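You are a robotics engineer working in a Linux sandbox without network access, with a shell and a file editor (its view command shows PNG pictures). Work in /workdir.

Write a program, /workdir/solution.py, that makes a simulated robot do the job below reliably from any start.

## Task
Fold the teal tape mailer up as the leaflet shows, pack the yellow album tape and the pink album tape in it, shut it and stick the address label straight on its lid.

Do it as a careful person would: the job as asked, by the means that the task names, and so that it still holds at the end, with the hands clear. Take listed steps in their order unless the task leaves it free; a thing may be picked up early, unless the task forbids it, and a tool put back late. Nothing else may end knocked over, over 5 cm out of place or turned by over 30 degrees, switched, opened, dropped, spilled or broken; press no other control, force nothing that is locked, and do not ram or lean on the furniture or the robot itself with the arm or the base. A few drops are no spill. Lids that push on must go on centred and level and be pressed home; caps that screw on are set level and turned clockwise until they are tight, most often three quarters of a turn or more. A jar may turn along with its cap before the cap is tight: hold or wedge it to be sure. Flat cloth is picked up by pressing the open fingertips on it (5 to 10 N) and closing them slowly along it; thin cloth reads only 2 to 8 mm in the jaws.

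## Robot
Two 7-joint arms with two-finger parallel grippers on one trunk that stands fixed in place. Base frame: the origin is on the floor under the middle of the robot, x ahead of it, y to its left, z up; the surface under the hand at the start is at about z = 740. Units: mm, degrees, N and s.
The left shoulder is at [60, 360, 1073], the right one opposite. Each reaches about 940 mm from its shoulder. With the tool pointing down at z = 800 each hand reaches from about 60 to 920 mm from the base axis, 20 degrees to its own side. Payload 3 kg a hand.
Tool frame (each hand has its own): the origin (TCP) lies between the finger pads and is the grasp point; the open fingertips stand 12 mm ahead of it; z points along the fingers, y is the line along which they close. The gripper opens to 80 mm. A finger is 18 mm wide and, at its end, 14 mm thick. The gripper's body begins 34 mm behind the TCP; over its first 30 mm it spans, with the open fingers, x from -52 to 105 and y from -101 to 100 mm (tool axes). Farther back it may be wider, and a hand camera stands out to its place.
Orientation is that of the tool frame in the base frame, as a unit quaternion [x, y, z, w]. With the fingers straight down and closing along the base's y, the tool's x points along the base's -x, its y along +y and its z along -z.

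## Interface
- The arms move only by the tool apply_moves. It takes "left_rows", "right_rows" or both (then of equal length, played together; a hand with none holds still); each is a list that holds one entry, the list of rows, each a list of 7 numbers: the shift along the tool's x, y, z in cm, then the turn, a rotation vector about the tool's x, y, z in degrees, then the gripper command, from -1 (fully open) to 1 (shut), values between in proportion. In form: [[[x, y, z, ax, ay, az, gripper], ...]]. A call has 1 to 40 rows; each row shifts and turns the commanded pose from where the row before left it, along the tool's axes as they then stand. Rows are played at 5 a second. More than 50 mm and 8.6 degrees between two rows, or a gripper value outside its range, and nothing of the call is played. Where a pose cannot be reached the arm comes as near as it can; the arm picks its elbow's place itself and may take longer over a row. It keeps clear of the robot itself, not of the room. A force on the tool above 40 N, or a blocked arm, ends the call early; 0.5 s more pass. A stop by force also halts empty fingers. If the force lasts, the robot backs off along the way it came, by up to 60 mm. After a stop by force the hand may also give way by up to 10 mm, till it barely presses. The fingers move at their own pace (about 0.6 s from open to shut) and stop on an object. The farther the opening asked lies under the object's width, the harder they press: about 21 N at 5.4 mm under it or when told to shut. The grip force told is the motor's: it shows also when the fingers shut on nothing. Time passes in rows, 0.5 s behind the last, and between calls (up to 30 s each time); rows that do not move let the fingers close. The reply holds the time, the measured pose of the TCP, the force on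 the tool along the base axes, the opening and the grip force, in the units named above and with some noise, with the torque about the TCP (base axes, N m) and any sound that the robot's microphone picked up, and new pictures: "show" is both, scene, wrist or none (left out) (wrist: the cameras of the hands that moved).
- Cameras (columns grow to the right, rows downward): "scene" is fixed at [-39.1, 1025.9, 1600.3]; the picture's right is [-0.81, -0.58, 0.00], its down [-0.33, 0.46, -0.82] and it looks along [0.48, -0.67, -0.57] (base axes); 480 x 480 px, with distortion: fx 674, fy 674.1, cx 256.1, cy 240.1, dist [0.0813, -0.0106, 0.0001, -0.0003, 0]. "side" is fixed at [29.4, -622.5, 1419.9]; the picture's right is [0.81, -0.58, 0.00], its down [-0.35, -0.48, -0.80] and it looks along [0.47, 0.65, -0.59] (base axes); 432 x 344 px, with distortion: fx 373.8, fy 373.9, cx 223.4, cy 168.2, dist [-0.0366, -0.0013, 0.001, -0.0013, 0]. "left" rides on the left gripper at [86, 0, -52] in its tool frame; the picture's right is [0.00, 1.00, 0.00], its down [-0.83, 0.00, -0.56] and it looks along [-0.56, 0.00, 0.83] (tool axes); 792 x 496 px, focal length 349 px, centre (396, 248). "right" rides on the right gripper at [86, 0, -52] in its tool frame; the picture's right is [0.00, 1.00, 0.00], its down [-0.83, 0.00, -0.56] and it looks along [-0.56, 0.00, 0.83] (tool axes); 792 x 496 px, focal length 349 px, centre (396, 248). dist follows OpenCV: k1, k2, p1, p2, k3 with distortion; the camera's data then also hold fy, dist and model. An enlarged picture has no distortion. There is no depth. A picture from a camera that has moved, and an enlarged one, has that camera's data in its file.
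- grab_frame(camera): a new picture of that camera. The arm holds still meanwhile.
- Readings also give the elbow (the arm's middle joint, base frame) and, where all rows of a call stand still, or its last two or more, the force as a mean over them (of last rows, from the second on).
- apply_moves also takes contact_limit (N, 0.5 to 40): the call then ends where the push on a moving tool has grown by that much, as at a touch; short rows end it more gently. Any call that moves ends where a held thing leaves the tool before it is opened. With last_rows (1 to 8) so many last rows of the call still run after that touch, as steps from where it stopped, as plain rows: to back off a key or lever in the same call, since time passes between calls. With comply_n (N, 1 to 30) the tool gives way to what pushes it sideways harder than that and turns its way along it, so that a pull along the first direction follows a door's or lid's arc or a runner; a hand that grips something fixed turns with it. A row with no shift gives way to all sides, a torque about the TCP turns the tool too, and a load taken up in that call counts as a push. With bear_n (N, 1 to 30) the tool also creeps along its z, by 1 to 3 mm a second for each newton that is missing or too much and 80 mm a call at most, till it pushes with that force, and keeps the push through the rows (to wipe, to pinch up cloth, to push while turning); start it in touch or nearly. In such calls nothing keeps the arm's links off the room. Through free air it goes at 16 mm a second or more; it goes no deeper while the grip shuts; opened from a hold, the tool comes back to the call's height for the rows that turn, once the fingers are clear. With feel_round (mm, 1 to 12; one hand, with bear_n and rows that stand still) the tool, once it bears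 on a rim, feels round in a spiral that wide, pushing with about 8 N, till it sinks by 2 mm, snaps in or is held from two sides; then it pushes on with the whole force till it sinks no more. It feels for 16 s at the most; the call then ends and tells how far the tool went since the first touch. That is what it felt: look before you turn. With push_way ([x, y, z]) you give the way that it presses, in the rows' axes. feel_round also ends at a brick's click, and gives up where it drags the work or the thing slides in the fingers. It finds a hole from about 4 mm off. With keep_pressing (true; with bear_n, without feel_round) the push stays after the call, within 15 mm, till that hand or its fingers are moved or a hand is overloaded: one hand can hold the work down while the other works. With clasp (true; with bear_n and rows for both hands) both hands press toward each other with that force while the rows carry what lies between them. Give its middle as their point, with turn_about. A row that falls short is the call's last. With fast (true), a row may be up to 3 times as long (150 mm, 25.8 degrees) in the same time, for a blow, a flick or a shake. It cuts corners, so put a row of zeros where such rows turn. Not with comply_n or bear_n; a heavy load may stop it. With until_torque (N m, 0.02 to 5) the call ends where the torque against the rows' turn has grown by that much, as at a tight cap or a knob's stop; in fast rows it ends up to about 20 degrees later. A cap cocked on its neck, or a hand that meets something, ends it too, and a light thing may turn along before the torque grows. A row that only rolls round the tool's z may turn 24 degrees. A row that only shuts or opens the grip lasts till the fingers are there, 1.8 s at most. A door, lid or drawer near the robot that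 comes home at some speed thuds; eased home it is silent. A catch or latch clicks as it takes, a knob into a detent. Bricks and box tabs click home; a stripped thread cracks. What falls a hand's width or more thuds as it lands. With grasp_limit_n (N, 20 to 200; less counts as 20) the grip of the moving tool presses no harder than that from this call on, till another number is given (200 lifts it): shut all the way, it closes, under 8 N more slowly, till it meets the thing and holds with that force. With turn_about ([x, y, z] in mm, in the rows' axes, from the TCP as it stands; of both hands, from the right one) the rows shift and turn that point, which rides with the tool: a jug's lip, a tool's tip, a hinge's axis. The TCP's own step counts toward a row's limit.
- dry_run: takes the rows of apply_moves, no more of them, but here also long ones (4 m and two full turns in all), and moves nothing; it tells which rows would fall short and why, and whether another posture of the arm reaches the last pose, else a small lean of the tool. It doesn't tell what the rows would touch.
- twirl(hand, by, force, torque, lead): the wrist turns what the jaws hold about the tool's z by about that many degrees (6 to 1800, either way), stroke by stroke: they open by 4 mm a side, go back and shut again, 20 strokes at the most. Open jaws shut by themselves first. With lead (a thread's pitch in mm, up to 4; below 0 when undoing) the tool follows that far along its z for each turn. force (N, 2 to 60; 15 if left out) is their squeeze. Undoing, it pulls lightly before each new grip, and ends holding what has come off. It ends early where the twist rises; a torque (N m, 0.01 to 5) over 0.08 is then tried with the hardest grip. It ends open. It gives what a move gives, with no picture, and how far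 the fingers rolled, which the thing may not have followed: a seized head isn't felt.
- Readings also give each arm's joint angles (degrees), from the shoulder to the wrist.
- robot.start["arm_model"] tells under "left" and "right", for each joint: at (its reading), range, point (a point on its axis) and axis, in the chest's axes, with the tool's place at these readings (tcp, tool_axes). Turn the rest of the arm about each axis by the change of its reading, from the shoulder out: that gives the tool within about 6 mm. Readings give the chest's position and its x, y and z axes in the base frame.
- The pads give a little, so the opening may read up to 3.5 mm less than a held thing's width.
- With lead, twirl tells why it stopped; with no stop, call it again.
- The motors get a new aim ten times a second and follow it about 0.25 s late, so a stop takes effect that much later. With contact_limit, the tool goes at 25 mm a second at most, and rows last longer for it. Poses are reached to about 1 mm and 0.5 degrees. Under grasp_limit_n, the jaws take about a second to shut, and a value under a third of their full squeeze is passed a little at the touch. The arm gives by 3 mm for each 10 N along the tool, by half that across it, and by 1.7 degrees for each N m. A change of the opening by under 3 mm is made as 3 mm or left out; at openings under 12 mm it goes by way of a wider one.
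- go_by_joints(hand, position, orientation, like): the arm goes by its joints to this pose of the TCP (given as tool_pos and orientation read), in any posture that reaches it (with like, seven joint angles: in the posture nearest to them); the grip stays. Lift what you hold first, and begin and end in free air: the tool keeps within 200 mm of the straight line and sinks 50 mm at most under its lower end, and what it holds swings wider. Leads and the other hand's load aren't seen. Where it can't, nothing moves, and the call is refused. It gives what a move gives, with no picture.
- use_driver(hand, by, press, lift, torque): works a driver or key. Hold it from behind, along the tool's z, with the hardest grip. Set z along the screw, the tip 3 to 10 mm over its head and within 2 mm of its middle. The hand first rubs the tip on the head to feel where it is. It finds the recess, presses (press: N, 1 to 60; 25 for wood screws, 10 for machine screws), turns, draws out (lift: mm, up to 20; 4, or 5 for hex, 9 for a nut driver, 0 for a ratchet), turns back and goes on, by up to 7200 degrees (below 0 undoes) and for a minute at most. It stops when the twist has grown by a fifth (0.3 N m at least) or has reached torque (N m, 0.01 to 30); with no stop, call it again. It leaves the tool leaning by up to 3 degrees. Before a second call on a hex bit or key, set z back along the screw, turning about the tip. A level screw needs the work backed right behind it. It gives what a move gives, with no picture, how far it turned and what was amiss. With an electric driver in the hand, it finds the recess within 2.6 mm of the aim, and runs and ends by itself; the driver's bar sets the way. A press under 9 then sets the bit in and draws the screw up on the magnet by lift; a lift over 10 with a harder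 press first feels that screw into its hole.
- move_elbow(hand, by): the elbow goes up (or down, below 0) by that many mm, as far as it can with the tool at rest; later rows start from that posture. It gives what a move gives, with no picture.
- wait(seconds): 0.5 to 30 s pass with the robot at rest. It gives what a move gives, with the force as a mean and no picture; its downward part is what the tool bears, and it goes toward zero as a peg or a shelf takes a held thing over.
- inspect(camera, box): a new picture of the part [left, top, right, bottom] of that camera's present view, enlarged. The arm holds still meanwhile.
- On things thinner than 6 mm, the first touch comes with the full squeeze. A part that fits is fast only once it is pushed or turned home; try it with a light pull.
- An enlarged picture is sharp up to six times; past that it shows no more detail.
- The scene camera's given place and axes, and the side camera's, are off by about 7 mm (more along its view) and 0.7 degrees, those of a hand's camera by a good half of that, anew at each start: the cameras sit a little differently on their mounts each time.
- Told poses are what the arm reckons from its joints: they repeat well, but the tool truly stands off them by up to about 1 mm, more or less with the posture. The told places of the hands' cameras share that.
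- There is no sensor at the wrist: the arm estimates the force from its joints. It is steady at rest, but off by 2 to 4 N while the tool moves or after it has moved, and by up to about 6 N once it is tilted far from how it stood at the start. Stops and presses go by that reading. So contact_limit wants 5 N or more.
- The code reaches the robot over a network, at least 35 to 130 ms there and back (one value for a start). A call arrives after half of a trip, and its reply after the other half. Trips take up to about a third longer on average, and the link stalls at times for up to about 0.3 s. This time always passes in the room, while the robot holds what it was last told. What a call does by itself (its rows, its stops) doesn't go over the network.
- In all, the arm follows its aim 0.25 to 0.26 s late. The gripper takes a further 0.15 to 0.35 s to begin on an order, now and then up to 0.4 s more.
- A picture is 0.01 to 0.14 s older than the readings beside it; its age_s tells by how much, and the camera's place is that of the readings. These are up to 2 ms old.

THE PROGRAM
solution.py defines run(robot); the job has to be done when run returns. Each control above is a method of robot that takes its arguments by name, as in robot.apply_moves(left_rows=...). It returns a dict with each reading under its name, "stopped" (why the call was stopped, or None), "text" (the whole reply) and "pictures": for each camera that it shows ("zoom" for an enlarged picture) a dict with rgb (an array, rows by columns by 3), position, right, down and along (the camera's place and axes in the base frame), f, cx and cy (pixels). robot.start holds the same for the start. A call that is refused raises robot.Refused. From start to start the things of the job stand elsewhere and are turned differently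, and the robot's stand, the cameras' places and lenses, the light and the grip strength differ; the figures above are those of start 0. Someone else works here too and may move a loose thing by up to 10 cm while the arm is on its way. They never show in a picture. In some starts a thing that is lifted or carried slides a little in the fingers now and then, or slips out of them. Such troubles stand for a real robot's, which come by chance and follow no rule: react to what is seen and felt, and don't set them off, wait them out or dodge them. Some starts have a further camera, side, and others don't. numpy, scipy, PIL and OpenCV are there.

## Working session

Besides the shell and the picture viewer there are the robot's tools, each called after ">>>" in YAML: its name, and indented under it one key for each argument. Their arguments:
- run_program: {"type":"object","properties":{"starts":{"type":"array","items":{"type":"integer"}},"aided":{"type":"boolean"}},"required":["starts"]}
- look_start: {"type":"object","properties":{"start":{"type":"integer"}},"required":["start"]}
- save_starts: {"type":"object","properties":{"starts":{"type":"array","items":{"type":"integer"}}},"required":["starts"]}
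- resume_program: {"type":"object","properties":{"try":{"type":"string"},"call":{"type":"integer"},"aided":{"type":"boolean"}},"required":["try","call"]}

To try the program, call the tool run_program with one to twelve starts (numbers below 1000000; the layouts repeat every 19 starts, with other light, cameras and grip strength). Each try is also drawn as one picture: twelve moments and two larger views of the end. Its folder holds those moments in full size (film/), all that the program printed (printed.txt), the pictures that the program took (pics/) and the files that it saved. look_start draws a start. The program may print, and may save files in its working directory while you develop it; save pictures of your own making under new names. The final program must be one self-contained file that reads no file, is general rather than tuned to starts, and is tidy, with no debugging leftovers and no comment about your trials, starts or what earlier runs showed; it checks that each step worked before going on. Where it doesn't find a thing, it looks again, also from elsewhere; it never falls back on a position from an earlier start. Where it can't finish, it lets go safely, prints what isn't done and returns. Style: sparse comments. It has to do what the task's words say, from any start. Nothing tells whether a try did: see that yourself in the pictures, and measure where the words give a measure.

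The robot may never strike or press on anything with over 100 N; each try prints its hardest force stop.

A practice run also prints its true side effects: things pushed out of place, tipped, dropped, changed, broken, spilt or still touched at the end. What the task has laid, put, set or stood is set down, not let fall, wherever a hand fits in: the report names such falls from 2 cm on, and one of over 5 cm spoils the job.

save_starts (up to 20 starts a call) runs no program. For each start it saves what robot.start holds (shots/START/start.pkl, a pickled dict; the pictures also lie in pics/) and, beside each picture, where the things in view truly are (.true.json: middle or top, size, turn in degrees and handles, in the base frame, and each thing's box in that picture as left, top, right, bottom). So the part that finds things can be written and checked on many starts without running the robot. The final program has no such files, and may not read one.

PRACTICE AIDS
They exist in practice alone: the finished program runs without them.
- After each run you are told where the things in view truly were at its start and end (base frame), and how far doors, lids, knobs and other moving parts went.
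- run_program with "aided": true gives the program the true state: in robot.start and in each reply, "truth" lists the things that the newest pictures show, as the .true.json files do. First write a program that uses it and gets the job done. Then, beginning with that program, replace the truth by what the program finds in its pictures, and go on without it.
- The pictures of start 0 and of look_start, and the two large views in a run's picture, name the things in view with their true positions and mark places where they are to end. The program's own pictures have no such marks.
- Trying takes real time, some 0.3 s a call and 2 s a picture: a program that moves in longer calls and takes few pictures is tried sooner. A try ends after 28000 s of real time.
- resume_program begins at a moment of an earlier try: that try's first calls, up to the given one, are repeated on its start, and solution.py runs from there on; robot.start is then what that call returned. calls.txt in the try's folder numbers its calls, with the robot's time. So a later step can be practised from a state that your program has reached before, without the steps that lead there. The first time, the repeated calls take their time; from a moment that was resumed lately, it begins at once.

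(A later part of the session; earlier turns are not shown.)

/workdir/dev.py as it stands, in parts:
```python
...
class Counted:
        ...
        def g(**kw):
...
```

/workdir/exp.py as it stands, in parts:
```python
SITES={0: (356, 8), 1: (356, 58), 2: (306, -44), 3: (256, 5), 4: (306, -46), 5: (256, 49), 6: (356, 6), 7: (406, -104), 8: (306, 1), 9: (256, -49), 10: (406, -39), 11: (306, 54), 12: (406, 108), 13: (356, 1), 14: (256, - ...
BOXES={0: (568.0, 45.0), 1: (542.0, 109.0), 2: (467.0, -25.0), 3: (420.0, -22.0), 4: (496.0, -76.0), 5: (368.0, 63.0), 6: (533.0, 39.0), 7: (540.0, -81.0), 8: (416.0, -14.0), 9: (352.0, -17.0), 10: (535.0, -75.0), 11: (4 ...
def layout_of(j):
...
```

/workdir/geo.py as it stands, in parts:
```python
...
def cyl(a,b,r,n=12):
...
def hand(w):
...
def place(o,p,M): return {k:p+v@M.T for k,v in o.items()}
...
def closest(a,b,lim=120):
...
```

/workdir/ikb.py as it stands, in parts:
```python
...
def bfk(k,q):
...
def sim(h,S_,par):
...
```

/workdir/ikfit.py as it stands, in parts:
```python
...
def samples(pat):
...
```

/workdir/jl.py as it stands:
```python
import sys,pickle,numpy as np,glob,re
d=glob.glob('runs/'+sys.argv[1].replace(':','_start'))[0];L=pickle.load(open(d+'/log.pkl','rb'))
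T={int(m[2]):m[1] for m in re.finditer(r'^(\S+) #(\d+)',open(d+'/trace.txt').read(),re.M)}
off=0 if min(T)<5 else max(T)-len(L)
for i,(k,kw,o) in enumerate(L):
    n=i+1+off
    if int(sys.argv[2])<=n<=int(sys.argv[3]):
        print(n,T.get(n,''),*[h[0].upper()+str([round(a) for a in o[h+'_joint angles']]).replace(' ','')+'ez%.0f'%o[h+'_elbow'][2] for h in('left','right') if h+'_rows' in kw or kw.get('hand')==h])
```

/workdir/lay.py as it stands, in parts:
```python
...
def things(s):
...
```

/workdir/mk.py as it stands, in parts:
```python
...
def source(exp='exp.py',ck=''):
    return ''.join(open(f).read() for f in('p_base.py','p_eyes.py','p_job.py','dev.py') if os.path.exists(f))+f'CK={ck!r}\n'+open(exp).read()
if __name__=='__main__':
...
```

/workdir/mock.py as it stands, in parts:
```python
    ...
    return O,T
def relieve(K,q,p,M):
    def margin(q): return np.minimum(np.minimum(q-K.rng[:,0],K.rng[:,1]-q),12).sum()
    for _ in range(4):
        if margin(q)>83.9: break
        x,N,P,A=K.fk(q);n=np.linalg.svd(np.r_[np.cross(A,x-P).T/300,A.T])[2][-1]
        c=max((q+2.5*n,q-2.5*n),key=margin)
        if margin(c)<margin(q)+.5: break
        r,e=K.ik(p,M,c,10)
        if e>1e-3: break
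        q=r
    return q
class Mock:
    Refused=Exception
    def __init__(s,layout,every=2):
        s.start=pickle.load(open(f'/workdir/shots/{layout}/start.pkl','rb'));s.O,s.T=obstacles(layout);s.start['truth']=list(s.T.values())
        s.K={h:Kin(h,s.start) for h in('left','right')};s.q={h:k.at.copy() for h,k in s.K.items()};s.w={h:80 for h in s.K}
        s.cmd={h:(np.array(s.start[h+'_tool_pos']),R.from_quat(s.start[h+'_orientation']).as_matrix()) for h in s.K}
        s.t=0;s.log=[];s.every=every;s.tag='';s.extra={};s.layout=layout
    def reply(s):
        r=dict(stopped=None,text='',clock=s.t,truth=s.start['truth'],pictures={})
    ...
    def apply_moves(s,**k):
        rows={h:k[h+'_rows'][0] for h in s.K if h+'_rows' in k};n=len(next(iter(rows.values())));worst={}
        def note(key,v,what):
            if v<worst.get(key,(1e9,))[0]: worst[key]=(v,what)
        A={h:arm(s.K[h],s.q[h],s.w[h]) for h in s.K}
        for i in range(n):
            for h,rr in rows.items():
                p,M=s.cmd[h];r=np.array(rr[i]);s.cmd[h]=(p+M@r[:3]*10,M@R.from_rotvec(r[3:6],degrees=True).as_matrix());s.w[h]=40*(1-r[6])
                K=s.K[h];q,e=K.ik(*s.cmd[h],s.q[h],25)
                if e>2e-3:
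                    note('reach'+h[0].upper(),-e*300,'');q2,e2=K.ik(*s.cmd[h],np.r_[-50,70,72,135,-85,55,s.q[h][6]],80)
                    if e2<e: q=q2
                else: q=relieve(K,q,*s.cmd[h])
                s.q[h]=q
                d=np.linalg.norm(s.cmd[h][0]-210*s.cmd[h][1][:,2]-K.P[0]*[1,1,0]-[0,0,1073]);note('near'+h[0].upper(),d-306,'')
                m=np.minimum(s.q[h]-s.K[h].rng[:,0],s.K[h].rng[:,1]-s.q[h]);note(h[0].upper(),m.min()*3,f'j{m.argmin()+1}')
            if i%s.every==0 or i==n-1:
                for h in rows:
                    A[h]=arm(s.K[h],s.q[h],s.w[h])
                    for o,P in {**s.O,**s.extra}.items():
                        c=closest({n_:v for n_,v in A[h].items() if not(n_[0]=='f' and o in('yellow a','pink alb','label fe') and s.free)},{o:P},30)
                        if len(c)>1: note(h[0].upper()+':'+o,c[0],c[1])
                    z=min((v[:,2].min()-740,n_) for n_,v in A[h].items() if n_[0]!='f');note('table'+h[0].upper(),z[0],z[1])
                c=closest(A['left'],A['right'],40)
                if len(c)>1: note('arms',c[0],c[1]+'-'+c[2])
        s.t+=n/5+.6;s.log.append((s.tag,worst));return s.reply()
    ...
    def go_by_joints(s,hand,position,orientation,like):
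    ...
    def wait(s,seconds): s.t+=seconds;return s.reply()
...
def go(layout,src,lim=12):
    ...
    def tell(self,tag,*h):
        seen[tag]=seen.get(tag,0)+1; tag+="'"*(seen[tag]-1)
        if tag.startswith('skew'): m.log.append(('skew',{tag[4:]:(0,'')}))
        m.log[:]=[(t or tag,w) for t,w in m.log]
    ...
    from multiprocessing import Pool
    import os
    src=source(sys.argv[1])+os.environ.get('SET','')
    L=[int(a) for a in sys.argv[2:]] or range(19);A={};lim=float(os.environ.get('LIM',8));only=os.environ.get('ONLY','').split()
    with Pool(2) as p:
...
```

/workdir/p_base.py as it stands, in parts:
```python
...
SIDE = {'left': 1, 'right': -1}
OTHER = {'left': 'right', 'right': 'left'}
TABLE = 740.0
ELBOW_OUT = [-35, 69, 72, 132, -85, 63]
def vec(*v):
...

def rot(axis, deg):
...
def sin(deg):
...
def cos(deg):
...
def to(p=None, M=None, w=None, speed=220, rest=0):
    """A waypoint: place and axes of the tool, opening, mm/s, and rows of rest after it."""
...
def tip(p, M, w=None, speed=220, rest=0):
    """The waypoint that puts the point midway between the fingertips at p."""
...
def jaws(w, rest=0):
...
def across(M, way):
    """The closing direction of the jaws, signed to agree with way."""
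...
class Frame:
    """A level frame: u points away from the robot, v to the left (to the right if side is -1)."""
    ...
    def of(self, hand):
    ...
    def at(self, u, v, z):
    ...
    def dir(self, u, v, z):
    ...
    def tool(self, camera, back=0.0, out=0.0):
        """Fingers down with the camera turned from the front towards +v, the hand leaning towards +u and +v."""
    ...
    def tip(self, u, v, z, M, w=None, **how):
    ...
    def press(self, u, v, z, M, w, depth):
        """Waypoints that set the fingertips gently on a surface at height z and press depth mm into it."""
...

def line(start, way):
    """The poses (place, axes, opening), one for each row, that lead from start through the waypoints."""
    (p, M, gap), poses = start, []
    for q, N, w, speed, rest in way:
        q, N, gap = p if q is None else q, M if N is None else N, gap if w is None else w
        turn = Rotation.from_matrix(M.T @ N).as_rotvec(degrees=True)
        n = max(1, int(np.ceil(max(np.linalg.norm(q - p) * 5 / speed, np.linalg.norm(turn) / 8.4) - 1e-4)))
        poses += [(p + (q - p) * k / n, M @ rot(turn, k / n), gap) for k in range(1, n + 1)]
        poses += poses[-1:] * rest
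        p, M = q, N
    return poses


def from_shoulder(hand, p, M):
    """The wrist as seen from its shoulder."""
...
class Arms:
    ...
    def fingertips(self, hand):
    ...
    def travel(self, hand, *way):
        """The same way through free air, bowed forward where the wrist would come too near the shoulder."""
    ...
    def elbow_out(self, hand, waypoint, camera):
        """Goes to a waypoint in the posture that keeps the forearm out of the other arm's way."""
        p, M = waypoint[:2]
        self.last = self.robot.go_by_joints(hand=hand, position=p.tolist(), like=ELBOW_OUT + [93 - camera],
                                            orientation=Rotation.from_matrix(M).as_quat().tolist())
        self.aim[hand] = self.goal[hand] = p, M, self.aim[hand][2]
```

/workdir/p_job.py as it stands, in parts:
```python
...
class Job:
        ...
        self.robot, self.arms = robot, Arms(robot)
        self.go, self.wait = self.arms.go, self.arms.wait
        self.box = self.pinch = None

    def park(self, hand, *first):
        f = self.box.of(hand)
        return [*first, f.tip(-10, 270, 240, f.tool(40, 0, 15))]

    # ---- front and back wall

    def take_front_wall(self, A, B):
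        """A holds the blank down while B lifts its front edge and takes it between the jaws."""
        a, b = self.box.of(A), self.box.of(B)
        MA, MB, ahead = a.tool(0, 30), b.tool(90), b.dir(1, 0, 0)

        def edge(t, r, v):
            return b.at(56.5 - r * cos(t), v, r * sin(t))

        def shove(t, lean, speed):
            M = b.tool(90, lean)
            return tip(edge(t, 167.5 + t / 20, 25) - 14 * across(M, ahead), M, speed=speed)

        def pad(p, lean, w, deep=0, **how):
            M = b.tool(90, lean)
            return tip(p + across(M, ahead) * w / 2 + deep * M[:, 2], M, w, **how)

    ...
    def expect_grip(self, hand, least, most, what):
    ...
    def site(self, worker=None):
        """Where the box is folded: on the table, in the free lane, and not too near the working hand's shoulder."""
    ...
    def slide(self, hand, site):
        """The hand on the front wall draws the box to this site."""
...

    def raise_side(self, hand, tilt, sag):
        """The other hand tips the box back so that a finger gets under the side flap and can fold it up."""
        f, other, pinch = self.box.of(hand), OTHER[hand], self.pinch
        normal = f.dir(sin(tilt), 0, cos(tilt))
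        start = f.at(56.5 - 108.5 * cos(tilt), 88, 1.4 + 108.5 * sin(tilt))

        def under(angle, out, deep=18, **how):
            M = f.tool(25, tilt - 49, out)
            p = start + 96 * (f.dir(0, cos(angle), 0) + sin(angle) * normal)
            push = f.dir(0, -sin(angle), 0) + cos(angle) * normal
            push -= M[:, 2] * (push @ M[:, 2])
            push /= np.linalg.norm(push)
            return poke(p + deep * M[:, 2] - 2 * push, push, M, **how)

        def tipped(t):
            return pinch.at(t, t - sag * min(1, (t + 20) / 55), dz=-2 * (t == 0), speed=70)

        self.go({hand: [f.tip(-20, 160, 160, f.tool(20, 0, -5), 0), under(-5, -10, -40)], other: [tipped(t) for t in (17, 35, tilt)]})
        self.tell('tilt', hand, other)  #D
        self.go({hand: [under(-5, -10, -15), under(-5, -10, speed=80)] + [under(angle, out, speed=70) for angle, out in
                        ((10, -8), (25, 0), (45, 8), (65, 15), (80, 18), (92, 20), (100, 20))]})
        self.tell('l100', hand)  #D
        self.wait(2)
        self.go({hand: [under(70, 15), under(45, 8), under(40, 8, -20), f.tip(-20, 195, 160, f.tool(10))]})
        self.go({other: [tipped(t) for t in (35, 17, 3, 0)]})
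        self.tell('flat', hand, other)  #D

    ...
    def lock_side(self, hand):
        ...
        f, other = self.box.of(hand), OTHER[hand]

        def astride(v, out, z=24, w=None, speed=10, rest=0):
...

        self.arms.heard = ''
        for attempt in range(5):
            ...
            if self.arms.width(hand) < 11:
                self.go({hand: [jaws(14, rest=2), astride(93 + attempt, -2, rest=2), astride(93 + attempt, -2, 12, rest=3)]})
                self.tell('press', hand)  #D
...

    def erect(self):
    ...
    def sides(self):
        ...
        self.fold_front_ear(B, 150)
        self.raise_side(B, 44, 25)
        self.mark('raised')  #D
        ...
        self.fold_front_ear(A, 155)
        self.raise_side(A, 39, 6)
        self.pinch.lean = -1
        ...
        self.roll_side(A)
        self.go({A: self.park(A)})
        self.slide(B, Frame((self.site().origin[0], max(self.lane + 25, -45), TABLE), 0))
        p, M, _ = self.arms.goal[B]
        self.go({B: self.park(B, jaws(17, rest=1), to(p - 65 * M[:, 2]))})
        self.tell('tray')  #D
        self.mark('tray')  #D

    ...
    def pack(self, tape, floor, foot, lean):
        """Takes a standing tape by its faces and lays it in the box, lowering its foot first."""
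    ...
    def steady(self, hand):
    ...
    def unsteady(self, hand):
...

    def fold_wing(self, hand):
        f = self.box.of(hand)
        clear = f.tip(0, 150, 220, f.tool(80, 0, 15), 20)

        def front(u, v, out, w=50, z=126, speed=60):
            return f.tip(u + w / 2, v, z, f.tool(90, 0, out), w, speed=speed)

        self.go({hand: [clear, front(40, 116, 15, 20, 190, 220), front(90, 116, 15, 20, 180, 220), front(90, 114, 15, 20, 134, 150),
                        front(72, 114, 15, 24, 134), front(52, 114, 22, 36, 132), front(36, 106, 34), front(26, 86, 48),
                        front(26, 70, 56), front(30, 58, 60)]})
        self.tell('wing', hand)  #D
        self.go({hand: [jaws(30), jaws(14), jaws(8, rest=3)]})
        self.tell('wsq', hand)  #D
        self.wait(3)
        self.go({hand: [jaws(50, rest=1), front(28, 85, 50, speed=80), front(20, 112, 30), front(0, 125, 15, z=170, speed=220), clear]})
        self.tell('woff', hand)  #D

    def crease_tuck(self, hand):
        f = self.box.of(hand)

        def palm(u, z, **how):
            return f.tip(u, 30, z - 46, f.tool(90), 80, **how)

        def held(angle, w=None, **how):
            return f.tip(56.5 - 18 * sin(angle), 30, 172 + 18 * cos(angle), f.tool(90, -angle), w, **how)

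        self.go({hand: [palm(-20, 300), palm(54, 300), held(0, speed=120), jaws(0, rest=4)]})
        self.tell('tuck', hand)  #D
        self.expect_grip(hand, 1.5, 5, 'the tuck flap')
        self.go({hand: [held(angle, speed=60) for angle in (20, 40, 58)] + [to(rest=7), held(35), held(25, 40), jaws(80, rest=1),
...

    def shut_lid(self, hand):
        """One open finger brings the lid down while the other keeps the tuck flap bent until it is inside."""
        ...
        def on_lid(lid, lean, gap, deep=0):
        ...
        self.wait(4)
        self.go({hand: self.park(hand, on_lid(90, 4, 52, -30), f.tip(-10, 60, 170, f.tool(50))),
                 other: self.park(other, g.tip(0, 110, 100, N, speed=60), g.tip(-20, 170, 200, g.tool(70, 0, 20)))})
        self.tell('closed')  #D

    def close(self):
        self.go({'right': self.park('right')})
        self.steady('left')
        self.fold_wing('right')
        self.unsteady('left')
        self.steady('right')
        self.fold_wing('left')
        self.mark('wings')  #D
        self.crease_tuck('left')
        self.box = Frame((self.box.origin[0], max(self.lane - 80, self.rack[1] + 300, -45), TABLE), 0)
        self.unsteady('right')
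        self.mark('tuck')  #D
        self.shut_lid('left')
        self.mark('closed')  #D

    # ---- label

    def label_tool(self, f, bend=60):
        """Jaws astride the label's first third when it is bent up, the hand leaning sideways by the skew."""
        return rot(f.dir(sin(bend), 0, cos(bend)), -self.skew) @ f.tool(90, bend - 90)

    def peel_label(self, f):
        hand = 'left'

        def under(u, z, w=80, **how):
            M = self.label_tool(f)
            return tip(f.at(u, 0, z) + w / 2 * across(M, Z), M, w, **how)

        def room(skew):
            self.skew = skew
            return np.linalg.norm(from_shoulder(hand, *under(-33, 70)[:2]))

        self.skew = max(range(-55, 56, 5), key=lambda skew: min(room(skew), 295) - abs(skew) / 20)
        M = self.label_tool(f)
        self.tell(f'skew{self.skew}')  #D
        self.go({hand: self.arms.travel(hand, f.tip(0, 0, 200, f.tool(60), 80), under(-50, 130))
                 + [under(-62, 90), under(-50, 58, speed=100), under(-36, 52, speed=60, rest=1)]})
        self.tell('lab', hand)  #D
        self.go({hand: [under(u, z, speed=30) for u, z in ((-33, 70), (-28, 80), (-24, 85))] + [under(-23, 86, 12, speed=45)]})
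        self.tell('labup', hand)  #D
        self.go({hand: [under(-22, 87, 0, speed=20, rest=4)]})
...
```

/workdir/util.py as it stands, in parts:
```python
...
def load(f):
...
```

```bash
cd /workdir && python3 - <<'E'
import json,glob,pickle
from lay import things
for s in (0,7):
    T=things(s)
    for n,t in T.items():
        if 'teal tape mailer ' in n: continue
        print(s,n,{k:v for k,v in t.items() if k not in('name','box')})
print([ (s,things(s)['teal tape mailer']['foot_top_z']) for s in range(19)])
S=pickle.load(open('shots/0/start.pkl','rb'));print(S.keys()); print({k:(v if k!='rgb' else v.shape) for k,v in S['pictures']['left'].items()})
E
```

```text
0 teal tape mailer {'centre': [568.0, 45.0, 741.0], 'size': [176.0, 113.0, 3.0], 'yaw': -91.0, 'tilt': 0, 'foot_top_z': [740.0, 743.0]}
0 yellow album tape {'centre': [468.0, -349.0, 783.0], 'size': [109.0, 70.0, 17.0], 'yaw': -136.0, 'tilt': 90, 'foot_top_z': [748.0, 818.0]}
0 pink album tape {'centre': [516.0, -400.0, 783.0], 'size': [109.0, 70.0, 17.0], 'yaw': -136.0, 'tilt': 90, 'foot_top_z': [748.0, 818.0]}
0 address label {'centre': [470.0, 382.0, 815.0], 'size': [60.0, 90.0, 0.0], 'yaw': -85.0, 'tilt': 0, 'foot_top_z': [814.0, 816.0]}
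0 tape holder {'centre': [492.0, -375.0, 751.0], 'size': [120.0, 125.0, 22.0], 'yaw': -136.0, 'tilt': 0, 'foot_top_z': [740.0, 762.0]}
0 mailer leaflet {'centre': [766.0, 390.0, 873.0], 'size': [420.0, 193.0, 265.0], 'yaw': -88.0, 'tilt': 0, 'foot_top_z': [740.0, 1005.0]}
0 label feeder {'centre': [508.0, 385.0, 777.0], 'size': [120.0, 118.0, 75.0], 'yaw': -85.0, 'tilt': 0, 'foot_top_z': [740.0, 815.0]}
7 teal tape mailer {'centre': [540.0, -81.0, 741.0], 'size': [176.0, 113.0, 3.0], 'yaw': -89.0, 'tilt': 0, 'foot_top_z': [740.0, 743.0]}
7 yellow album tape {'centre': [592.0, -388.0, 783.0], 'size': [109.0, 70.0, 17.0], 'yaw': 167.0, 'tilt': 90, 'foot_top_z': [748.0, 818.0]}
7 pink album tape {'centre': [576.0, -456.0, 783.0], 'size': [109.0, 70.0, 17.0], 'yaw': 167.0, 'tilt': 90, 'foot_top_z': [748.0, 818.0]}
7 address label {'centre': [498.0, 280.0, 815.0], 'size': [60.0, 90.0, 0.0], 'yaw': -104.0, 'tilt': 0, 'foot_top_z': [814.0, 816.0]}
7 label feeder {'centre': [535.0, 271.0, 777.0], 'size': [120.0, 118.0, 75.0], 'yaw': -104.0, 'tilt': 0, 'foot_top_z': [740.0, 815.0]}
7 tape holder {'centre': [584.0, -422.0, 751.0], 'size': [120.0, 125.0, 22.0], 'yaw': 167.0, 'tilt': 0, 'foot_top_z': [740.0, 762.0]}
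7 preamp tube {'centre': [570.0, -607.0, 780.0], 'size': [22.0, 22.0, 55.0], 'yaw': -90.0, 'tilt': 0, 'foot_top_z': [753.0, 808.0]}
7 power tube {'centre': [635.0, -607.0, 794.0], 'size': [33.0, 33.0, 88.0], 'yaw': -90.0, 'tilt': 0, 'foot_top_z': [749.0, 838.0]}
[(0, [740.0, 743.0]), (1, [740.0, 743.0]), (2, [740.0, 743.0]), (3, [740.0, 743.0]), (4, [740.0, 743.0]), (5, [740.0, 743.0]), (6, [740.0, 743.0]), (7, [740.0, 743.0]), (8, [740.0, 743.0]), (9, [740.0, 743.0]), (10, [740.0, 743.0]), (11, [740.0, 743.0]), (12, [740.0, 743.0]), (13, [740.0, 743.0]), (14, [740.0, 743.0]), (15, [740.0, 743.0]), (16, [740.0, 743.0]), (17, [740.0, 743.0]), (18, [740.0, 743.0])]
dict_keys(['stopped', 'text', 'clock', 'left_tool_pos', 'left_orientation', 'left_force', 'left_moment', 'left_width', 'left_grip_force', 'left_joint angles', 'left_elbow', 'right_tool_pos', 'right_orientation', 'right_force', 'right_moment', 'right_width', 'right_grip_force', 'right_joint angles', 'right_elbow', 'chest position', 'chest axes', 'pictures', 'arm_model'])
{'position': array([ 510.2,  187.8, 1100.3]), 'right': array([-0.0016,  1.    ,  0.0015]), 'down': array([8.269e-01, 4.000e-04, 5.623e-01]), 'along': array([ 0.5623,  0.0022, -0.8269]), 'f': 348.7, 'cx': 396.0, 'cy': 248.0, 'age_s': 0.023, 'rgb': (496, 792, 3)}
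```

```bash
cd /workdir && python3 jl.py 078:14 72 76; python3 jl.py 078:16 88 120 | cut -c1-120; grep -n '!' runs/078_start16/trace.txt | cut -c1-260; python3 ikfit.py | head -24
```

```text
72  L[-28,57,74,128,-71,59,90]ez1225
73  L[-84,73,107,152,-61,68,27]ez1190
74 slid R[-66,78,66,152,-105,43,-4]ez1107
75 fail R[-47,13,57,137,-164,-33,110]ez1371
88 
89 woff L[-25,-28,42,156,44,50,-97]ez1381
90 tuck L[-65,-8,97,138,12,41,-68]ez1384
91 bent L[-65,-7,97,139,11,40,-67]ez1385
92 palm L[-75,-13,112,145,23,32,-73]ez1374
93 
94 creased L[-29,-21,62,141,24,52,-74]ez1382
95  R[67,-11,-30,157,-17,30,51]ez1397
96 lean R[141,-52,-123,151,-18,-9,-69]ez1234
97 c48 L[-9,7,46,151,-60,18,55]ez1380
98 c68 L[2,13,42,150,-108,34,104]ez1367
99 shut L[-17,23,53,147,-40,27,19]ez1343
100 
101 skew40 L[-119,56,117,158,-40,58,-6]ez1283 R[60,-36,-48,159,-17,44,-12]ez1360
102 fail L[-151,53,113,174,-49,39,-66]ez1290
8:  ! 12 stopped in row 12 (right hand): the force on the tool changed by as much as was asked; the
90:  ! 102 left hand short row 8 (row 8: the arm would meet the robot's body; short by 7.0 mm and 7.0 degrees)
674
[ 0.4  0.7  1.2  3.8 10.  59.1]
214 075_start15 r 27 [-59,-22,41,166,26,34,-177] [-31,-76,120,147,106,20,-87] [36,14,16,149,-108,37,63] min margin j4 2
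127 075_start15 r 11 [-90,-15,140,156,111,26,-145] [-170,40,170,168,11,51,-45] [-42,-51,43,164,50,72,-75] min margin j1 -6
69 075_start15 l 15 [-87,76,110,159,-62,70,33] [-23,41,66,148,-102,49,128] [-74,-28,127,155,-36,-6,94] min margin j7 -9
51 075_start7 r 7 [-76,65,76,145,-74,45,56] [-96,54,86,161,-95,50,45] [-100,3,98,166,-54,3,27] min margin j4 13
44 075_start15 r 14 [-31,45,66,158,-106,50,46] [-54,31,99,164,-100,56,45] [-10,-10,57,163,-86,20,47] min margin j4 10
32 075_start15 r 16 [-31,18,53,162,-65,16,-5] [-92,8,113,157,-72,16,-1] [-73,40,95,156,-91,45,4] min margin j4 8
27 075_start15 r 8 [-44,74,85,158,-98,79,32] [-44,72,71,161,-115,75,37] [-31,45,66,158,-106,50,46] min margin j4 11
21 075_start5 l 11 [-92,81,116,146,-63,96,14] [-85,106,64,144,-115,51,6] [-73,84,62,141,-110,30,16] min margin j2 -7
17 075_start7 r 11 [-96,70,112,138,-62,89,1] [-83,99,67,136,-101,45,-4] [-75,81,62,135,-93,28,-1] min margin j2 0
12 078_start16 l 7 [-113,-6,146,150,69,15,-59] [-138,17,152,163,-15,33,18] [-126,19,139,162,-22,35,24] min margin j4 7
11 078_start0 l 28 [-82,47,104,156,-64,55,73] [-74,101,69,139,-75,33,-45] [-70,89,68,140,-63,22,-50] min margin j2 -2
10 078_start7 r 17 [-71,76,114,133,-45,105,70] [-19,90,74,68,-63,96,46] [-16,83,65,68,-52,92,43] min margin j2 9
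9 075_start15 l 11 [-70,74,116,146,-60,90,35] [-53,92,66,137,-127,41,42] [-48,83,64,136,-126,33,50] min margin j2 7
8 078_start0 r 15 [-91,-28,140,151,-4,-6,58] [-8,-18,38,161,18,31,14] [-15,-20,47,161,24,32,10] min margin j4 9
7 075_start0 l 18 [-71,76,114,133,-44,105,70] [-5,92,73,47,-61,100,39] [-4,88,66,47,-53,98,38] min margin j2 7
7 075_start15 r 8 [-105,-27,142,148,52,18,-11] [-86,-11,116,154,26,23,6] [-86,-14,117,153,33,24,1] min margin j3 19
6 075_start7 l 7 [-35,80,68,130,-101,42,6] [-34,90,81,110,-53,66,-18] [-33,83,77,111,-47,62,-22] min margin j2 9
6 075_start5 r 7 [-46,79,68,143,-109,43,10] [-47,89,79,126,-56,63,-16] [-45,82,77,127,-51,59,-18] min margin j2 10
6 075_start15 l 15 [-107,64,118,164,-47,60,14] [-87,0,132,169,-52,51,33] [-82,0,126,169,-52,51,33] min margin j4 2
5 078_start0 r 19 [-72,51,100,145,-51,50,-16] [-91,-28,141,151,2,-6,53] [-92,-28,140,151,-4,-6,58] min margin j4 19
```

```bash
cd /workdir && cat > /tmp/lab.py <<'E'
import sys; sys.path.insert(0,'/workdir')
from geo import *
exec(open('/workdir/p_base.py').read())
f=Frame((0,0,61.5),0); g=f.of('right')
def ltool(sk,bend=45): return rot(f.dir(sin(bend),0,cos(bend)),-sk)@f.tool(90,bend-90)
def H(p,M,w):
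    o=place(hand(w),p,M); o['l6']=cyl(p-M[:,2]*160,p-M[:,2]*292,60); return o
L={sk:[H(*f.tip(u,0,z,ltool(sk))[:2],w) for u,z,w in((-26.3,11.5,0),(-19.3,19,20))] for sk in(-35,0,40)}
res=[]
for cam in(70,90,110,130,150):
  for back in(0,10,20):
    for out in(15,30,45):
        N=g.tool(cam,back,out); a=across(N,-X)
        p=f.at(25,-8,0)-47*a; p[2]+=9*abs(N[2,0])+7*abs(N[2,1])
        Rr=H(*tip(p,N)[:2],80)
        d=[min(closest(l,Rr,80) for l in L[sk]) for sk in L]
        allp=np.concatenate(list(Rr.values())); far=allp[allp[:,1]<-60+18.5][:,0].max()
        otherf=(p-47*a)
        res.append((min(x[0] for x in d),cam,back,out,[(x[0],*x[1:]) for x in d][0],[x[0] for x in d],round(far),round(allp[:,2].min()),otherf.round()))
for r in sorted(res,key=lambda r:-r[0])[:25]: print(*r[1:])
E
python3 /tmp/lab.py | sed 's/np.float64//g'
```

```text
150 20 30 ((5.4), 'body', 'body') [(5.4), (13.3), (17.0)] 200 58 [83. 62. 90.]
130 20 30 ((4.3), 'body', 'body') [(4.3), (23.9), (27.3)] 210 46 [103.  44.  71.]
110 20 45 ((0.4), 'blk', 'body') [(0.4), (24.6), (25.5)] 200 17 [116.  15.  60.]
130 20 45 ((0.1), 'blk', 'body') [(0.1), (25.8), (26.3)] 196 29 [107.  35.  85.]
70 0 15 ((0.0), 'f+u', 'body') [(0.0), (0.0), (0.0)] 173 53 [113. -39.  56.]
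70 0 30 ((0.0), 'f+u', 'body') [(0.0), (0.0), (11.3)] 173 45 [113. -36.  51.]
70 0 45 ((0.0), 'body', 'body') [(0.0), (5.9), (22.3)] 173 18 [113. -31.  46.]
70 10 15 ((0.0), 'body', 'body') [(0.0), (0.0), (6.7)] 188 38 [111. -39.  41.]
70 10 30 ((0.0), 'body', 'body') [(0.0), (0.0), (17.4)] 185 30 [109. -36.  36.]
70 10 45 ((0.0), 'body', 'body') [(0.0), (12.0), (27.0)] 181 15 [108. -31.  32.]
70 20 15 ((0.0), 'body', 'body') [(0.0), (0.0), (13.9)] 222 23 [105. -39.  27.]
70 20 30 ((0.0), 'body', 'body') [(0.0), (6.6), (27.3)] 210 16 [103. -36.  22.]
70 20 45 ((0.0), 'body', 'body') [(0.0), (18.0), (28.1)] 192 10 [100. -31.  18.]
90 0 15 ((0.0), 'f+u', 'body') [(0.0), (0.0), (6.3)] 175 62 [119.  -8.  64.]
90 0 30 ((0.0), 'f+u', 'body') [(0.0), (4.5), (15.5)] 175 55 [119.  -8.  66.]
90 0 45 ((0.0), 'f+u', 'body') [(0.0), (10.4), (22.2)] 175 28 [119.  -8.  68.]
90 10 15 ((0.0), 'body', 'body') [(0.0), (0.0), (11.3)] 190 45 [118.  -8.  49.]
90 10 30 ((0.0), 'body', 'body') [(0.0), (5.2), (21.2)] 191 45 [118.  -8.  51.]
90 10 45 ((0.0), 'body', 'body') [(0.0), (18.0), (25.5)] 189 18 [118.  -8.  53.]
90 20 15 ((0.0), 'body', 'body') [(0.0), (0.0), (17.8)] 226 29 [113.  -8.  34.]
90 20 30 ((0.0), 'body', 'body') [(0.0), (9.7), (26.3)] 215 29 [113.  -8.  36.]
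90 20 45 ((0.0), 'body', 'body') [(0.0), (19.8), (25.6)] 199 10 [113.  -8.  38.]
110 0 15 ((0.0), 'f+u', 'body') [(0.0), (0.0), (10.2)] 129 62 [113.  23.  73.]
110 0 30 ((0.0), 'f+u', 'body') [(0.0), (6.1), (19.1)] 128 62 [113.  20.  83.]
110 0 45 ((0.0), 'body', 'body') [(0.0), (12.4), (25.1)] 173 40 [113.  15.  92.]
```

```bash
cd /workdir && cat > ikc.py <<'E'
from ikb import *
import itertools
def step2(k,q,p,M,par,its):
    m0,g,lam,cap=par
    for it in range(its):
        x,N,P,A=bfk(k,q);e=np.c_[(p-x)/300,R.from_matrix(M@N.transpose(0,2,1)).as_rotvec()]
        J=np.concatenate([np.cross(A,x[:,None]-P)/300,A],2).transpose(0,2,1)
        lo,hi=q-k.rng[:,0],k.rng[:,1]-q
        Ji=J.transpose(0,2,1)@np.linalg.inv(J@J.transpose(0,2,1)+lam*np.eye(6))
        z=g*(np.maximum(0,1-lo/m0)-np.maximum(0,1-hi/m0))*(it<cap)
        d=np.degrees(np.einsum('nij,nj->ni',Ji,e))+z-np.einsum('nij,nj->ni',Ji@J,z)
        q=np.clip(q+d*np.minimum(1,20/np.abs(d).max(1,keepdims=True)),k.rng[:,0],k.rng[:,1])
    return q
import ikb
S_=samples('runs/07[58]_*');res=pickle.load(open('/tmp/ikres.pkl','rb'));S_=[s for s,r in zip(S_,res) if r[7].min()<30];print(len(S_))
for m0 in(14,17,20):
  for cap in (1,3):
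    o=[]
    for g in(1,2,4,8):
        ikb.step=lambda k,q,p,M,par:step2(k,q,p,M,par,4)
        e=np.concatenate([sim(h,[s for s in S_ if s[1]==h],(m0,g,1e-5,cap)) for h in K]);o.append('%.2f/%d'%(np.log1p(e).mean(),(e>10).sum()))
    print(m0,cap,*o)
E
python3 ikc.py
```

```text
595
14 1 0.78/26 0.78/25 0.78/20 0.77/22
14 3 0.78/19 0.77/22 0.77/24 0.79/29
17 1 0.78/26 0.77/25 0.76/19 0.75/23
17 3 0.76/19 0.74/22 0.75/26 0.79/34
20 1 0.77/25 0.78/23 0.78/20 0.81/23
20 3 0.78/19 0.78/22 0.86/27 0.96/37/workdir/ikc.py:12: RuntimeWarning: divide by zero encountered in divide
  q=np.clip(q+d*np.minimum(1,20/np.abs(d).max(1,keepdims=True)),k.rng[:,0],k.rng[:,1])
```

```bash
cd /workdir && python3 - <<'E'
s=open('mock.py').read()
a=s.index('def relieve'); b=s.index('class Mock')
s=s[:a]+'''def follow(K,q,p,M,g=3,m0=17):
    for it in range(8):
        x,N,P,A=K.fk(q);e=np.r_[(p-x)/300,R.from_matrix(M@N.T).as_rotvec()]
        if it and np.linalg.norm(e)<3e-4: break
        J=np.r_[np.cross(A,x-P).T/300,A.T];lo,hi=q-K.rng[:,0],K.rng[:,1]-q
        z=g*(np.maximum(0,1-lo/m0)-np.maximum(0,1-hi/m0))*(it==0)
        w=np.where((np.minimum(lo,hi)<1e-6)&(it>0),.02,1);Jw=J*w
        Ji=w[:,None]*Jw.T@np.linalg.inv(Jw@Jw.T+1e-5*np.eye(6))
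        d=np.degrees(Ji@e)+z-Ji@J@z
        q=np.clip(q+d*min(1,20/(np.abs(d).max()+1e-9)),K.rng[:,0],K.rng[:,1])
    return q,np.linalg.norm(e)
'''+s[b:]
a=s.index("                p,M=s.cmd[h];r=np.array(rr[i])"); b=s.index("                s.q[h]=q\n")
s=s[:a]+'''                p,M=s.cmd[h];r=np.array(rr[i]);s.w[h]=40*(1-r[6]);K=s.K[h];q=s.q[h]
                if not r[:6].any(): continue
                for part in(.5,1):
                    s.cmd[h]=(p+M@r[:3]*10*part,M@R.from_rotvec(r[3:6]*part,degrees=True).as_matrix());q,e=follow(K,q,*s.cmd[h],g=GAIN)
                if e>4e-3:
                    note('reach'+h[0].upper(),-e*300,'');q2,e2=K.ik(*s.cmd[h],np.r_[-50,70,72,135,-85,55,s.q[h][6]],80)
                    if e2<e and e>.03: q=q2
'''+s[b:]
s=s.replace("note('near'+h[0].upper(),d-306,'')","note('near'+h[0].upper(),d-276,'')")
s=s.replace("PICK={","import os\nGAIN=float(os.environ.get('GAIN',3))\nPICK={",1)
s=s.replace("        if tag.startswith('skew')","        if os.environ.get('JL') and h: print(tag,*[x[0].upper()+str(m.q[x].round().astype(int).tolist()).replace(' ','') for x in h])\n        if tag.startswith('skew')")
open('mock.py','w').write(s)
E
cat sites.py e_full.py > exp.py; time LIM=4 python3 mock.py exp.py | cut -c1-250
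```

```text
steady' | R j7 [10x 0:0]; L j7 [15:2]; R j4 [15:1]
bent | arms body-body [19x 0]
lean | R j7 [9x 0:0]; R j4 [15]; nearR  [15:-1]
skew | 0  [10x 0]; 15  [3 17]; -15  [4]; -35  [5 15]; 30  [8]; -25  [9 14]; 40  [16]
lab | nearL  [9x 0:-2]; L j1 [16:0]
labpinch | nearL  [4:2 8:3 13:-3 17:-0]
peeled | nearL  [4:2 8:2 13:-3 17:-0]; L j4 [9:4 16:2]
be | L:labelfe cam [5:1]
off | R:pickup body [7:3]
T138 | R:pickup l6 [8:4]
steady | L j7 [9:4 14:2 15]
labup | nearL  [13:1 17:3]
out | R j6 [14]
tape' | reachR  [14:-14]; R j5 [14]; R j4 [15]
turned | nearR  [15:-4]
be1 | L:labelfe l5p [15:3]
be' | R:picksup body [15]
be1' | R:picksup body [15:2]
tray | nearR  [15:2]
in' | R j4 [15:0]
laid | L j5 [16]; reachL  [16:-32]
away | reachL  [16:-116]; nearL  [16:-11]; L j2 [16]
real	0m53.809s
user	1m40.333s
sys	0m0.437s
```

```bash
cd /workdir && cp p_job.py old/p_job_078.py && cp p_base.py old/p_base_078.py && python3 - <<'E'
s=open('p_job.py').read()

# park
a=s.index("    def park(self"); b=s.index("    # ---- front and back wall")
s=s[:a]+'''    def park(self, **ways):
        """Takes these hands, each by its own first waypoints, up to where they overlook the table."""
        home = {h: BASE.of(h).tip(400, 220, 310, BASE.of(h).tool(0, 20), 80) for h in ways}
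        if any(ways.values()):
            self.go({h: way or [to()] for h, way in ways.items()})
        try:
            self.go({h: self.arms.travel(h, home[h]) for h in ways})
        except Failed:
            if any(self.arms.fingertips(h)[2] < TABLE + 140 for h in ways):
                raise
        for h in ways:
            self.arms.elbow_out(h, home[h], 0)

'''+s[b:]

s=s.replace("""        self.go({A: self.park(A)})
        self.slide(B, Frame((self.site().origin[0], max(self.lane + 25, -45), TABLE), 0))
        p, M, _ = self.arms.goal[B]
        self.go({B: self.park(B, jaws(17, rest=1), to(p - 65 * M[:, 2]))})
""","""        a, b = self.box.of(A), self.box.of(B)
        self.park(**{A: [a.tip(0, 130, 180, a.tool(0, 15))]})
        self.slide(B, Frame((self.site().origin[0], max(self.lane + 25, -45), TABLE), 0))
        b, (p, M, _) = self.box.of(B), self.arms.goal[B]
        self.park(**{B: [jaws(17, rest=1), to(p - 40 * M[:, 2]), b.tip(-40, 90, 130, b.tool(70, 10, 5)), b.tip(-20, 150, 200, b.tool(40, 15))]})
""")
s=s.replace("astride(93 + attempt, -2, rest=2), astride(93 + attempt, -2, 12, rest=3)","astride(95 + attempt, -2, rest=2), astride(95 + attempt, -2, 12, rest=3)")
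s=s.replace("def raise_side(self, hand, tilt, sag):","def raise_side(self, hand, tilt, sag, most):")
s=s.replace("(80, 18), (92, 20), (100, 20))]})","(80, 18), (88, 18), most)]})")
s=s.replace("self.raise_side(B, 44, 25)","self.raise_side(B, 44, 25, (100, 20))").replace("self.raise_side(A, 39, 6)","self.raise_side(A, 39, 6, (94, 16))")

a=s.index("    def fold_wing(self"); b=s.index("    def crease_tuck")
s=s[:a]+'''    def fold_wing(self, hand):
        """Turns the wing forward between the jaws, then squeezes it against the lid so that it stays folded."""
        f = self.box.of(hand)
        clear = f.tip(0, 150, 220, f.tool(80, 0, 15), 20)

        def held(angle, up=0, w=None, **how):
            M = rot(Z, f.side * angle) @ f.tool(90, 0, 25)
            return tip(f.at(56.5 - 36 * sin(angle), 77.5 + 36 * cos(angle), 126) - up * M[:, 2], M, w, **how)

        def front(u, v, out, w=50, z=126, speed=60):
            return f.tip(u + w / 2, v, z, f.tool(90, 0, out), w, speed=speed)

        self.go({hand: [clear, held(0, 70, 44), held(0, speed=100), jaws(0, rest=4)]})
        self.tell('wpinch', hand)  #D
        self.expect_grip(hand, 1.5, 5, 'the wing')
        self.go({hand: [held(angle, speed=60) for angle in (15, 30, 45, 60, 75, 90)] + [to(rest=8)]})
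        self.tell('w90', hand)  #D
        self.go({hand: [held(65, speed=60), held(60, w=30, rest=2), held(60, 60, speed=120), front(40, 135, 15, 20, 190, 220),
                        front(60, 135, 22, 30, 134, 150)]})
        self.tell('wpre', hand)  #D
        self.go({hand: [front(46, 122, 28, 40, 130), front(34, 106, 36), front(26, 86, 48), front(26, 70, 56), front(30, 58, 60)]})
        self.tell('wing', hand)  #D
        self.go({hand: [jaws(30), jaws(14), jaws(8, rest=3)]})
        self.tell('wsq', hand)  #D
        self.wait(3)
        self.go({hand: [jaws(50, rest=1), front(28, 85, 50, speed=80), front(20, 112, 30), front(0, 125, 15, z=170, speed=220), clear]})
        self.tell('woff', hand)  #D

'''+s[b:]

s=s.replace("""        self.go({hand: self.park(hand, on_lid(90, 4, 52, -30), f.tip(-10, 60, 170, f.tool(50))),
                 other: self.park(other, g.tip(0, 110, 100, N, speed=60), g.tip(-20, 170, 200, g.tool(70, 0, 20)))})
""","""        self.park(**{hand: [on_lid(90, 4, 52, -30), f.tip(0, 80, 170, f.tool(50, 10))],
                     other: [g.tip(0, 110, 100, N, speed=60), g.tip(0, 150, 200, g.tool(70, 10, 10))]})
""")
a=s.index("    def close(self"); 
s=s[:a]+'''    def close(self):
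        self.steady('left')
        self.fold_wing('right')
        self.unsteady('left')
        self.steady('right')
        self.fold_wing('left')
        self.mark('wings')  #D
        self.crease_tuck('left')
        self.box = Frame((self.box.origin[0], max(self.lane - 80, self.rack[1] + 300, -45), TABLE), 0)
        self.unsteady('right')
        self.mark('tuck')  #D
        self.shut_lid('left')
        self.mark('closed')  #D

    # ---- label

    def label_tool(self, f, bend=60):
        """Jaws astride the label's first third when it is bent up, the hand leaning to its own side by the skew."""
        return rot(f.dir(sin(bend), 0, cos(bend)), -f.side * self.skew) @ f.tool(90, bend - 90)

    def under_label(self, f, u, z, w=80, **how):
        M = self.label_tool(f)
        return tip(f.at(u, 0, z) + w / 2 * across(M, Z), M, w, **how)

    def label_hand(self, label):
        """The nearer hand takes the label, unless the label stands too close to its shoulder."""
        def ease(choice):
            hand, self.skew = choice
            room = np.linalg.norm(from_shoulder(hand, *self.under_label(label.of(hand), -33, 70)[:2]))
            return min(room - 310, 760 - room, 0) - abs(self.skew - 30 * (room > 500)) / 10 - room / 100

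        hand, self.skew = max(((h, skew) for h in SIDE for skew in range(0, 41, 10)), key=ease)
        return hand

    def peel_label(self, hand, label):
        f = label.of(hand)
        M = self.label_tool(f)

        def under(*place, **how):
            return self.under_label(f, *place, **how)

        self.tell(f'skew{hand[0]}{self.skew}')  #D
        self.go({hand: self.arms.travel(hand, f.tip(-10, 0, 200, f.tool(70, -10), 80), under(-50, 130))})
        self.snap(hand)  #D
        self.go({hand: [under(-62, 90), under(-50, 58, speed=100), under(-36, 52, speed=60, rest=1)]})
        self.tell('lab', hand)  #D
        self.snap(hand)  #D
        self.go({hand: [under(u, z, speed=30) for u, z in ((-33, 70), (-28, 80), (-24, 85))] + [under(-23, 86, 12, speed=45)]})
        self.tell('labup', hand)  #D
        self.go({hand: [under(-22, 87, 0, speed=20, rest=4)]})
        self.tell('labpinch', hand)  #D
        self.go({hand: [f.tip(u, 0, z, M, speed=40) for u, z in ((-18, 105), (-10, 125), (-6, 150))] + [f.tip(-6, 0, 185, M)]})
        self.tell('peeled', hand)  #D
        self.snap(hand)  #D

    def stick_label(self, hand):
        """Lays the label on from its far end; the other hand holds it down while the finger comes off the glue."""
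        other = OTHER[hand]
        lid = Frame(self.box.at(-1, -18.5, 61.5), self.box.yaw)
        f, g = lid.of(hand), lid.of(other)
        M, N, flat = self.label_tool(f, 45), g.tool(160, 35, 15), g.tool(160)
        touch = 9 * abs(N[2, 0]) + 14 * abs(N[2, 1])
        self.go({hand: self.arms.travel(hand, f.tip(-5, 0, 120, M, speed=150)) + [f.tip(-5, 0, 66, M, speed=80, rest=1)]})
        self.snap(hand)  #D
        self.go({hand: [f.tip(u, 0, z, M, speed=30, rest=1) for u, z in ((-6, 59), (-11, 51), (-17.5, 32), (-26.3, 11.5))]})
        self.tell('laid', hand)  #D
        self.snap(hand)  #D
        self.mark('laid')  #D
        self.go({other: [g.tip(40, 170, 230, g.tool(80, 10), 0), g.tip(80, 110, 150, g.tool(130, 20)), g.tip(95, 40, 90, N), g.tip(55, 5, 45, N)]
                 + g.press(19, 0, touch, N, 0, 5)})
        self.tell('labhold', other)  #D
        self.go({hand: [f.tip(-19.3, 0, 19, M, 20, speed=14, rest=1), f.tip(-34, 0, 19, M, speed=20, rest=1),
                        f.tip(-60, 0, 30, M, speed=40), f.tip(-80, 40, 90, M)]})
        self.tell('away', hand)  #D
        self.park(**{hand: [f.tip(-70, 150, 170, f.tool(70))]})
        way = [g.tip(19, 0, 25, N, speed=60), g.tip(19, 0, 25, flat)]
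        for u in (30, 0, -30):
            way += g.press(u, 0, 0, flat, 0, 4) + [to(rest=2), g.tip(u, 0, 12, flat, speed=60)]
        self.go({other: way})
        self.tell('stuck', other)  #D
        self.park(**{other: [g.tip(0, 0, 100, flat), g.tip(0, 120, 200, g.tool(80, 10))]})
'''
open('p_job.py','w').write(s)

s=open('p_base.py').read()
s=s.replace("def line(start, way):","BASE = Frame((0, 0, TABLE), 0)\n\n\ndef line(start, way):")
s=s.replace('''        p, M = waypoint[:2]
        self.last = self.robot.go_by_joints(hand=hand, position=p.tolist(), like=ELBOW_OUT + [93 - camera],
                                            orientation=Rotation.from_matrix(M).as_quat().tolist())
''','''        p, M = waypoint[:2]
        self.last = self.robot.go_by_joints(hand=hand, position=p.tolist(), like=ELBOW_OUT + [93 - camera],
                                            orientation=Rotation.from_matrix(M).as_quat().tolist())
''')
open('p_base.py','w').write(s)
E
cat > e_full.py <<'E'
def setup(j,out=True):
    j.park(left=[],right=[])
    j.tell('survey')
    j.box=j.tframe('teal tape mailer'); j.edge,j.lane=SITES[layout_of(j)]
    j.rack=np.mean([j.true(c+' album tape')['centre'] for c in('yellow','pink')],0)
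    far={h:max(np.linalg.norm(p-vec(60,360*SIDE[h],0)[:2]) for p in (j.box.at(210,0,0)[:2],j.site().at(245,0,0)[:2])) for h in SIDE}
    j.holder='right' if far['left']>790 and far['right']<far['left'] else 'left'
    if ROLE: j.holder=ROLE
def packing(j):
    j.snap('left','right')
    if 'MOCK' in globals(): MOCK.free=True
    j.pack(j.tframe('yellow album tape',0),2.8,36,35)
    if 'MOCK' in globals(): del MOCK.O['yellow a']
    j.snap('left','right')
    j.pack(j.tframe('pink album tape',0),19.8,28,43)
    if 'MOCK' in globals(): del MOCK.O['pink alb']
    j.park(right=[]); j.snap('left','right')
    j.mark('packed')
def labelling(j):
    j.snap('left','right')
    label=j.tframe('address label'); hand=j.label_hand(label)
    if hand=='right': j.go({'left':[BASE.tip(520,520,380,BASE.tool(0,20))]})
    j.peel_label(hand,label)
    j.mark('label')
    j.stick_label(hand)
    j.snap('left','right'); j.tell('end')
def experiment(j):
    setup(j); j.erect(); packing(j); j.close(); labelling(j)
ROLE=None
E
cat sites.py e_full.py > exp.py; time LIM=6 python3 mock.py exp.py | cut -c1-250
```

```text
multiprocessing.pool.RemoteTraceback: 
"""
Traceback (most recent call last):
  File "/workdir/mock.py", line 99, in go
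    g['run'](m);out={}
    ~~~~~~~~^^^
  File "<string>", line 777, in run
  File "<string>", line 811, in experiment
  File "<string>", line 787, in setup
NameError: name 'layout_of' is not defined
"""

The above exception was the direct cause of the following exception:

Traceback (most recent call last):
  File "/workdir/mock.py", line 110, in <module>
    for l,t,out in p.starmap(go,[(l,src,lim) for l in L]):
                   ~~~~~~~~~^^^^^^^^^^^^^^^^^^^^^^^^^^^^^
NameError: name 'layout_of' is not defined

real	0m1.047s
user	0m1.132s
sys	0m0.205s
```

```bash
cd /workdir && cat >> sites.py <<'E'
def layout_of(j):
    c=j.true('teal tape mailer')['centre']
    return min(BOXES,key=lambda s:np.hypot(BOXES[s][0]-c[0],BOXES[s][1]-c[1]))
E
cat sites.py e_full.py > exp.py; time LIM=6 python3 mock.py exp.py 2>&1 | tail -40| cut -c1-250
```

```text
wing | R j2 [10x 0:6]
steady' | R j7 [14x 0]; L j7 [9:5 14:4 15:2]
bent | arms body-body [19x 0]
lean | R j7 [14x 0:0]; nearR  [15:-1]
skew | l20  [0 3 13]; l0  [1 2 6 7 10 11 12]; r30  [4 5 8 9 14 15 16]; l30  [17]; l10  [18]
labhold | R:pickup l6 [2]; R:pickup cam [3]; R:pickup l7 [11 17]
wpinch | R:pickup body [3 5 9 16]
wpre | R:pickup body [3:2 5:1 9:1 16:1]
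lab | L j2 [3]; reachR  [8:-7 16:-6]
stuck | R:pickup l6 [3 11 17]; nearR  [4:-48 5:-27 8:-48 9:-62 14:-62 15:-95 16:2]; R j4 [9:6 14:6]; R j3 [15]; reachR  [15:-41 16:-20]; nearL  [17:3]
T138 | R:pickup l6 [4:6 8:4 11:5 17:4]
laid | R j5 [4 8 9 14 15]; reachR  [4:-7 8:-7 9:-14 14:-14 15:-16]; nearR  [15:-25]
away | reachR  [4:-2 8:-2 9:-11 14:-11 15:-12]; nearR  [4:-53 5:-31 8:-53 9:-66 14:-66 15:-97 16:-1]; R j5 [4 8 9 14 15]; nearL  [17:-1]
be | L:labelfe cam [5:1]
be140 | L:labelfe cam [5:4]
be1' | R:pinkalb l5p [5:5]; R:picksup body [15:2]
fe' | L:labelfe body [5:6]
off | R:pickup body [7:3]
steady | L j7 [9 14 15]; arms body-l6 [12:0]
wing' | L j2 [10:5 12:6]
in | arms body-l6 [12]
out | arms body-l6 [12]
tape' | arms body-l6 [12]
in' | arms body-l6 [12:5]
out' | arms body-l6 [12]
turned | nearR  [15:-4]
be1 | L:labelfe l5p [15:3]
be' | R:picksup body [15]
slid'' | nearR  [15:4]
real	0m55.794s
user	1m44.541s
sys	0m0.321s
```

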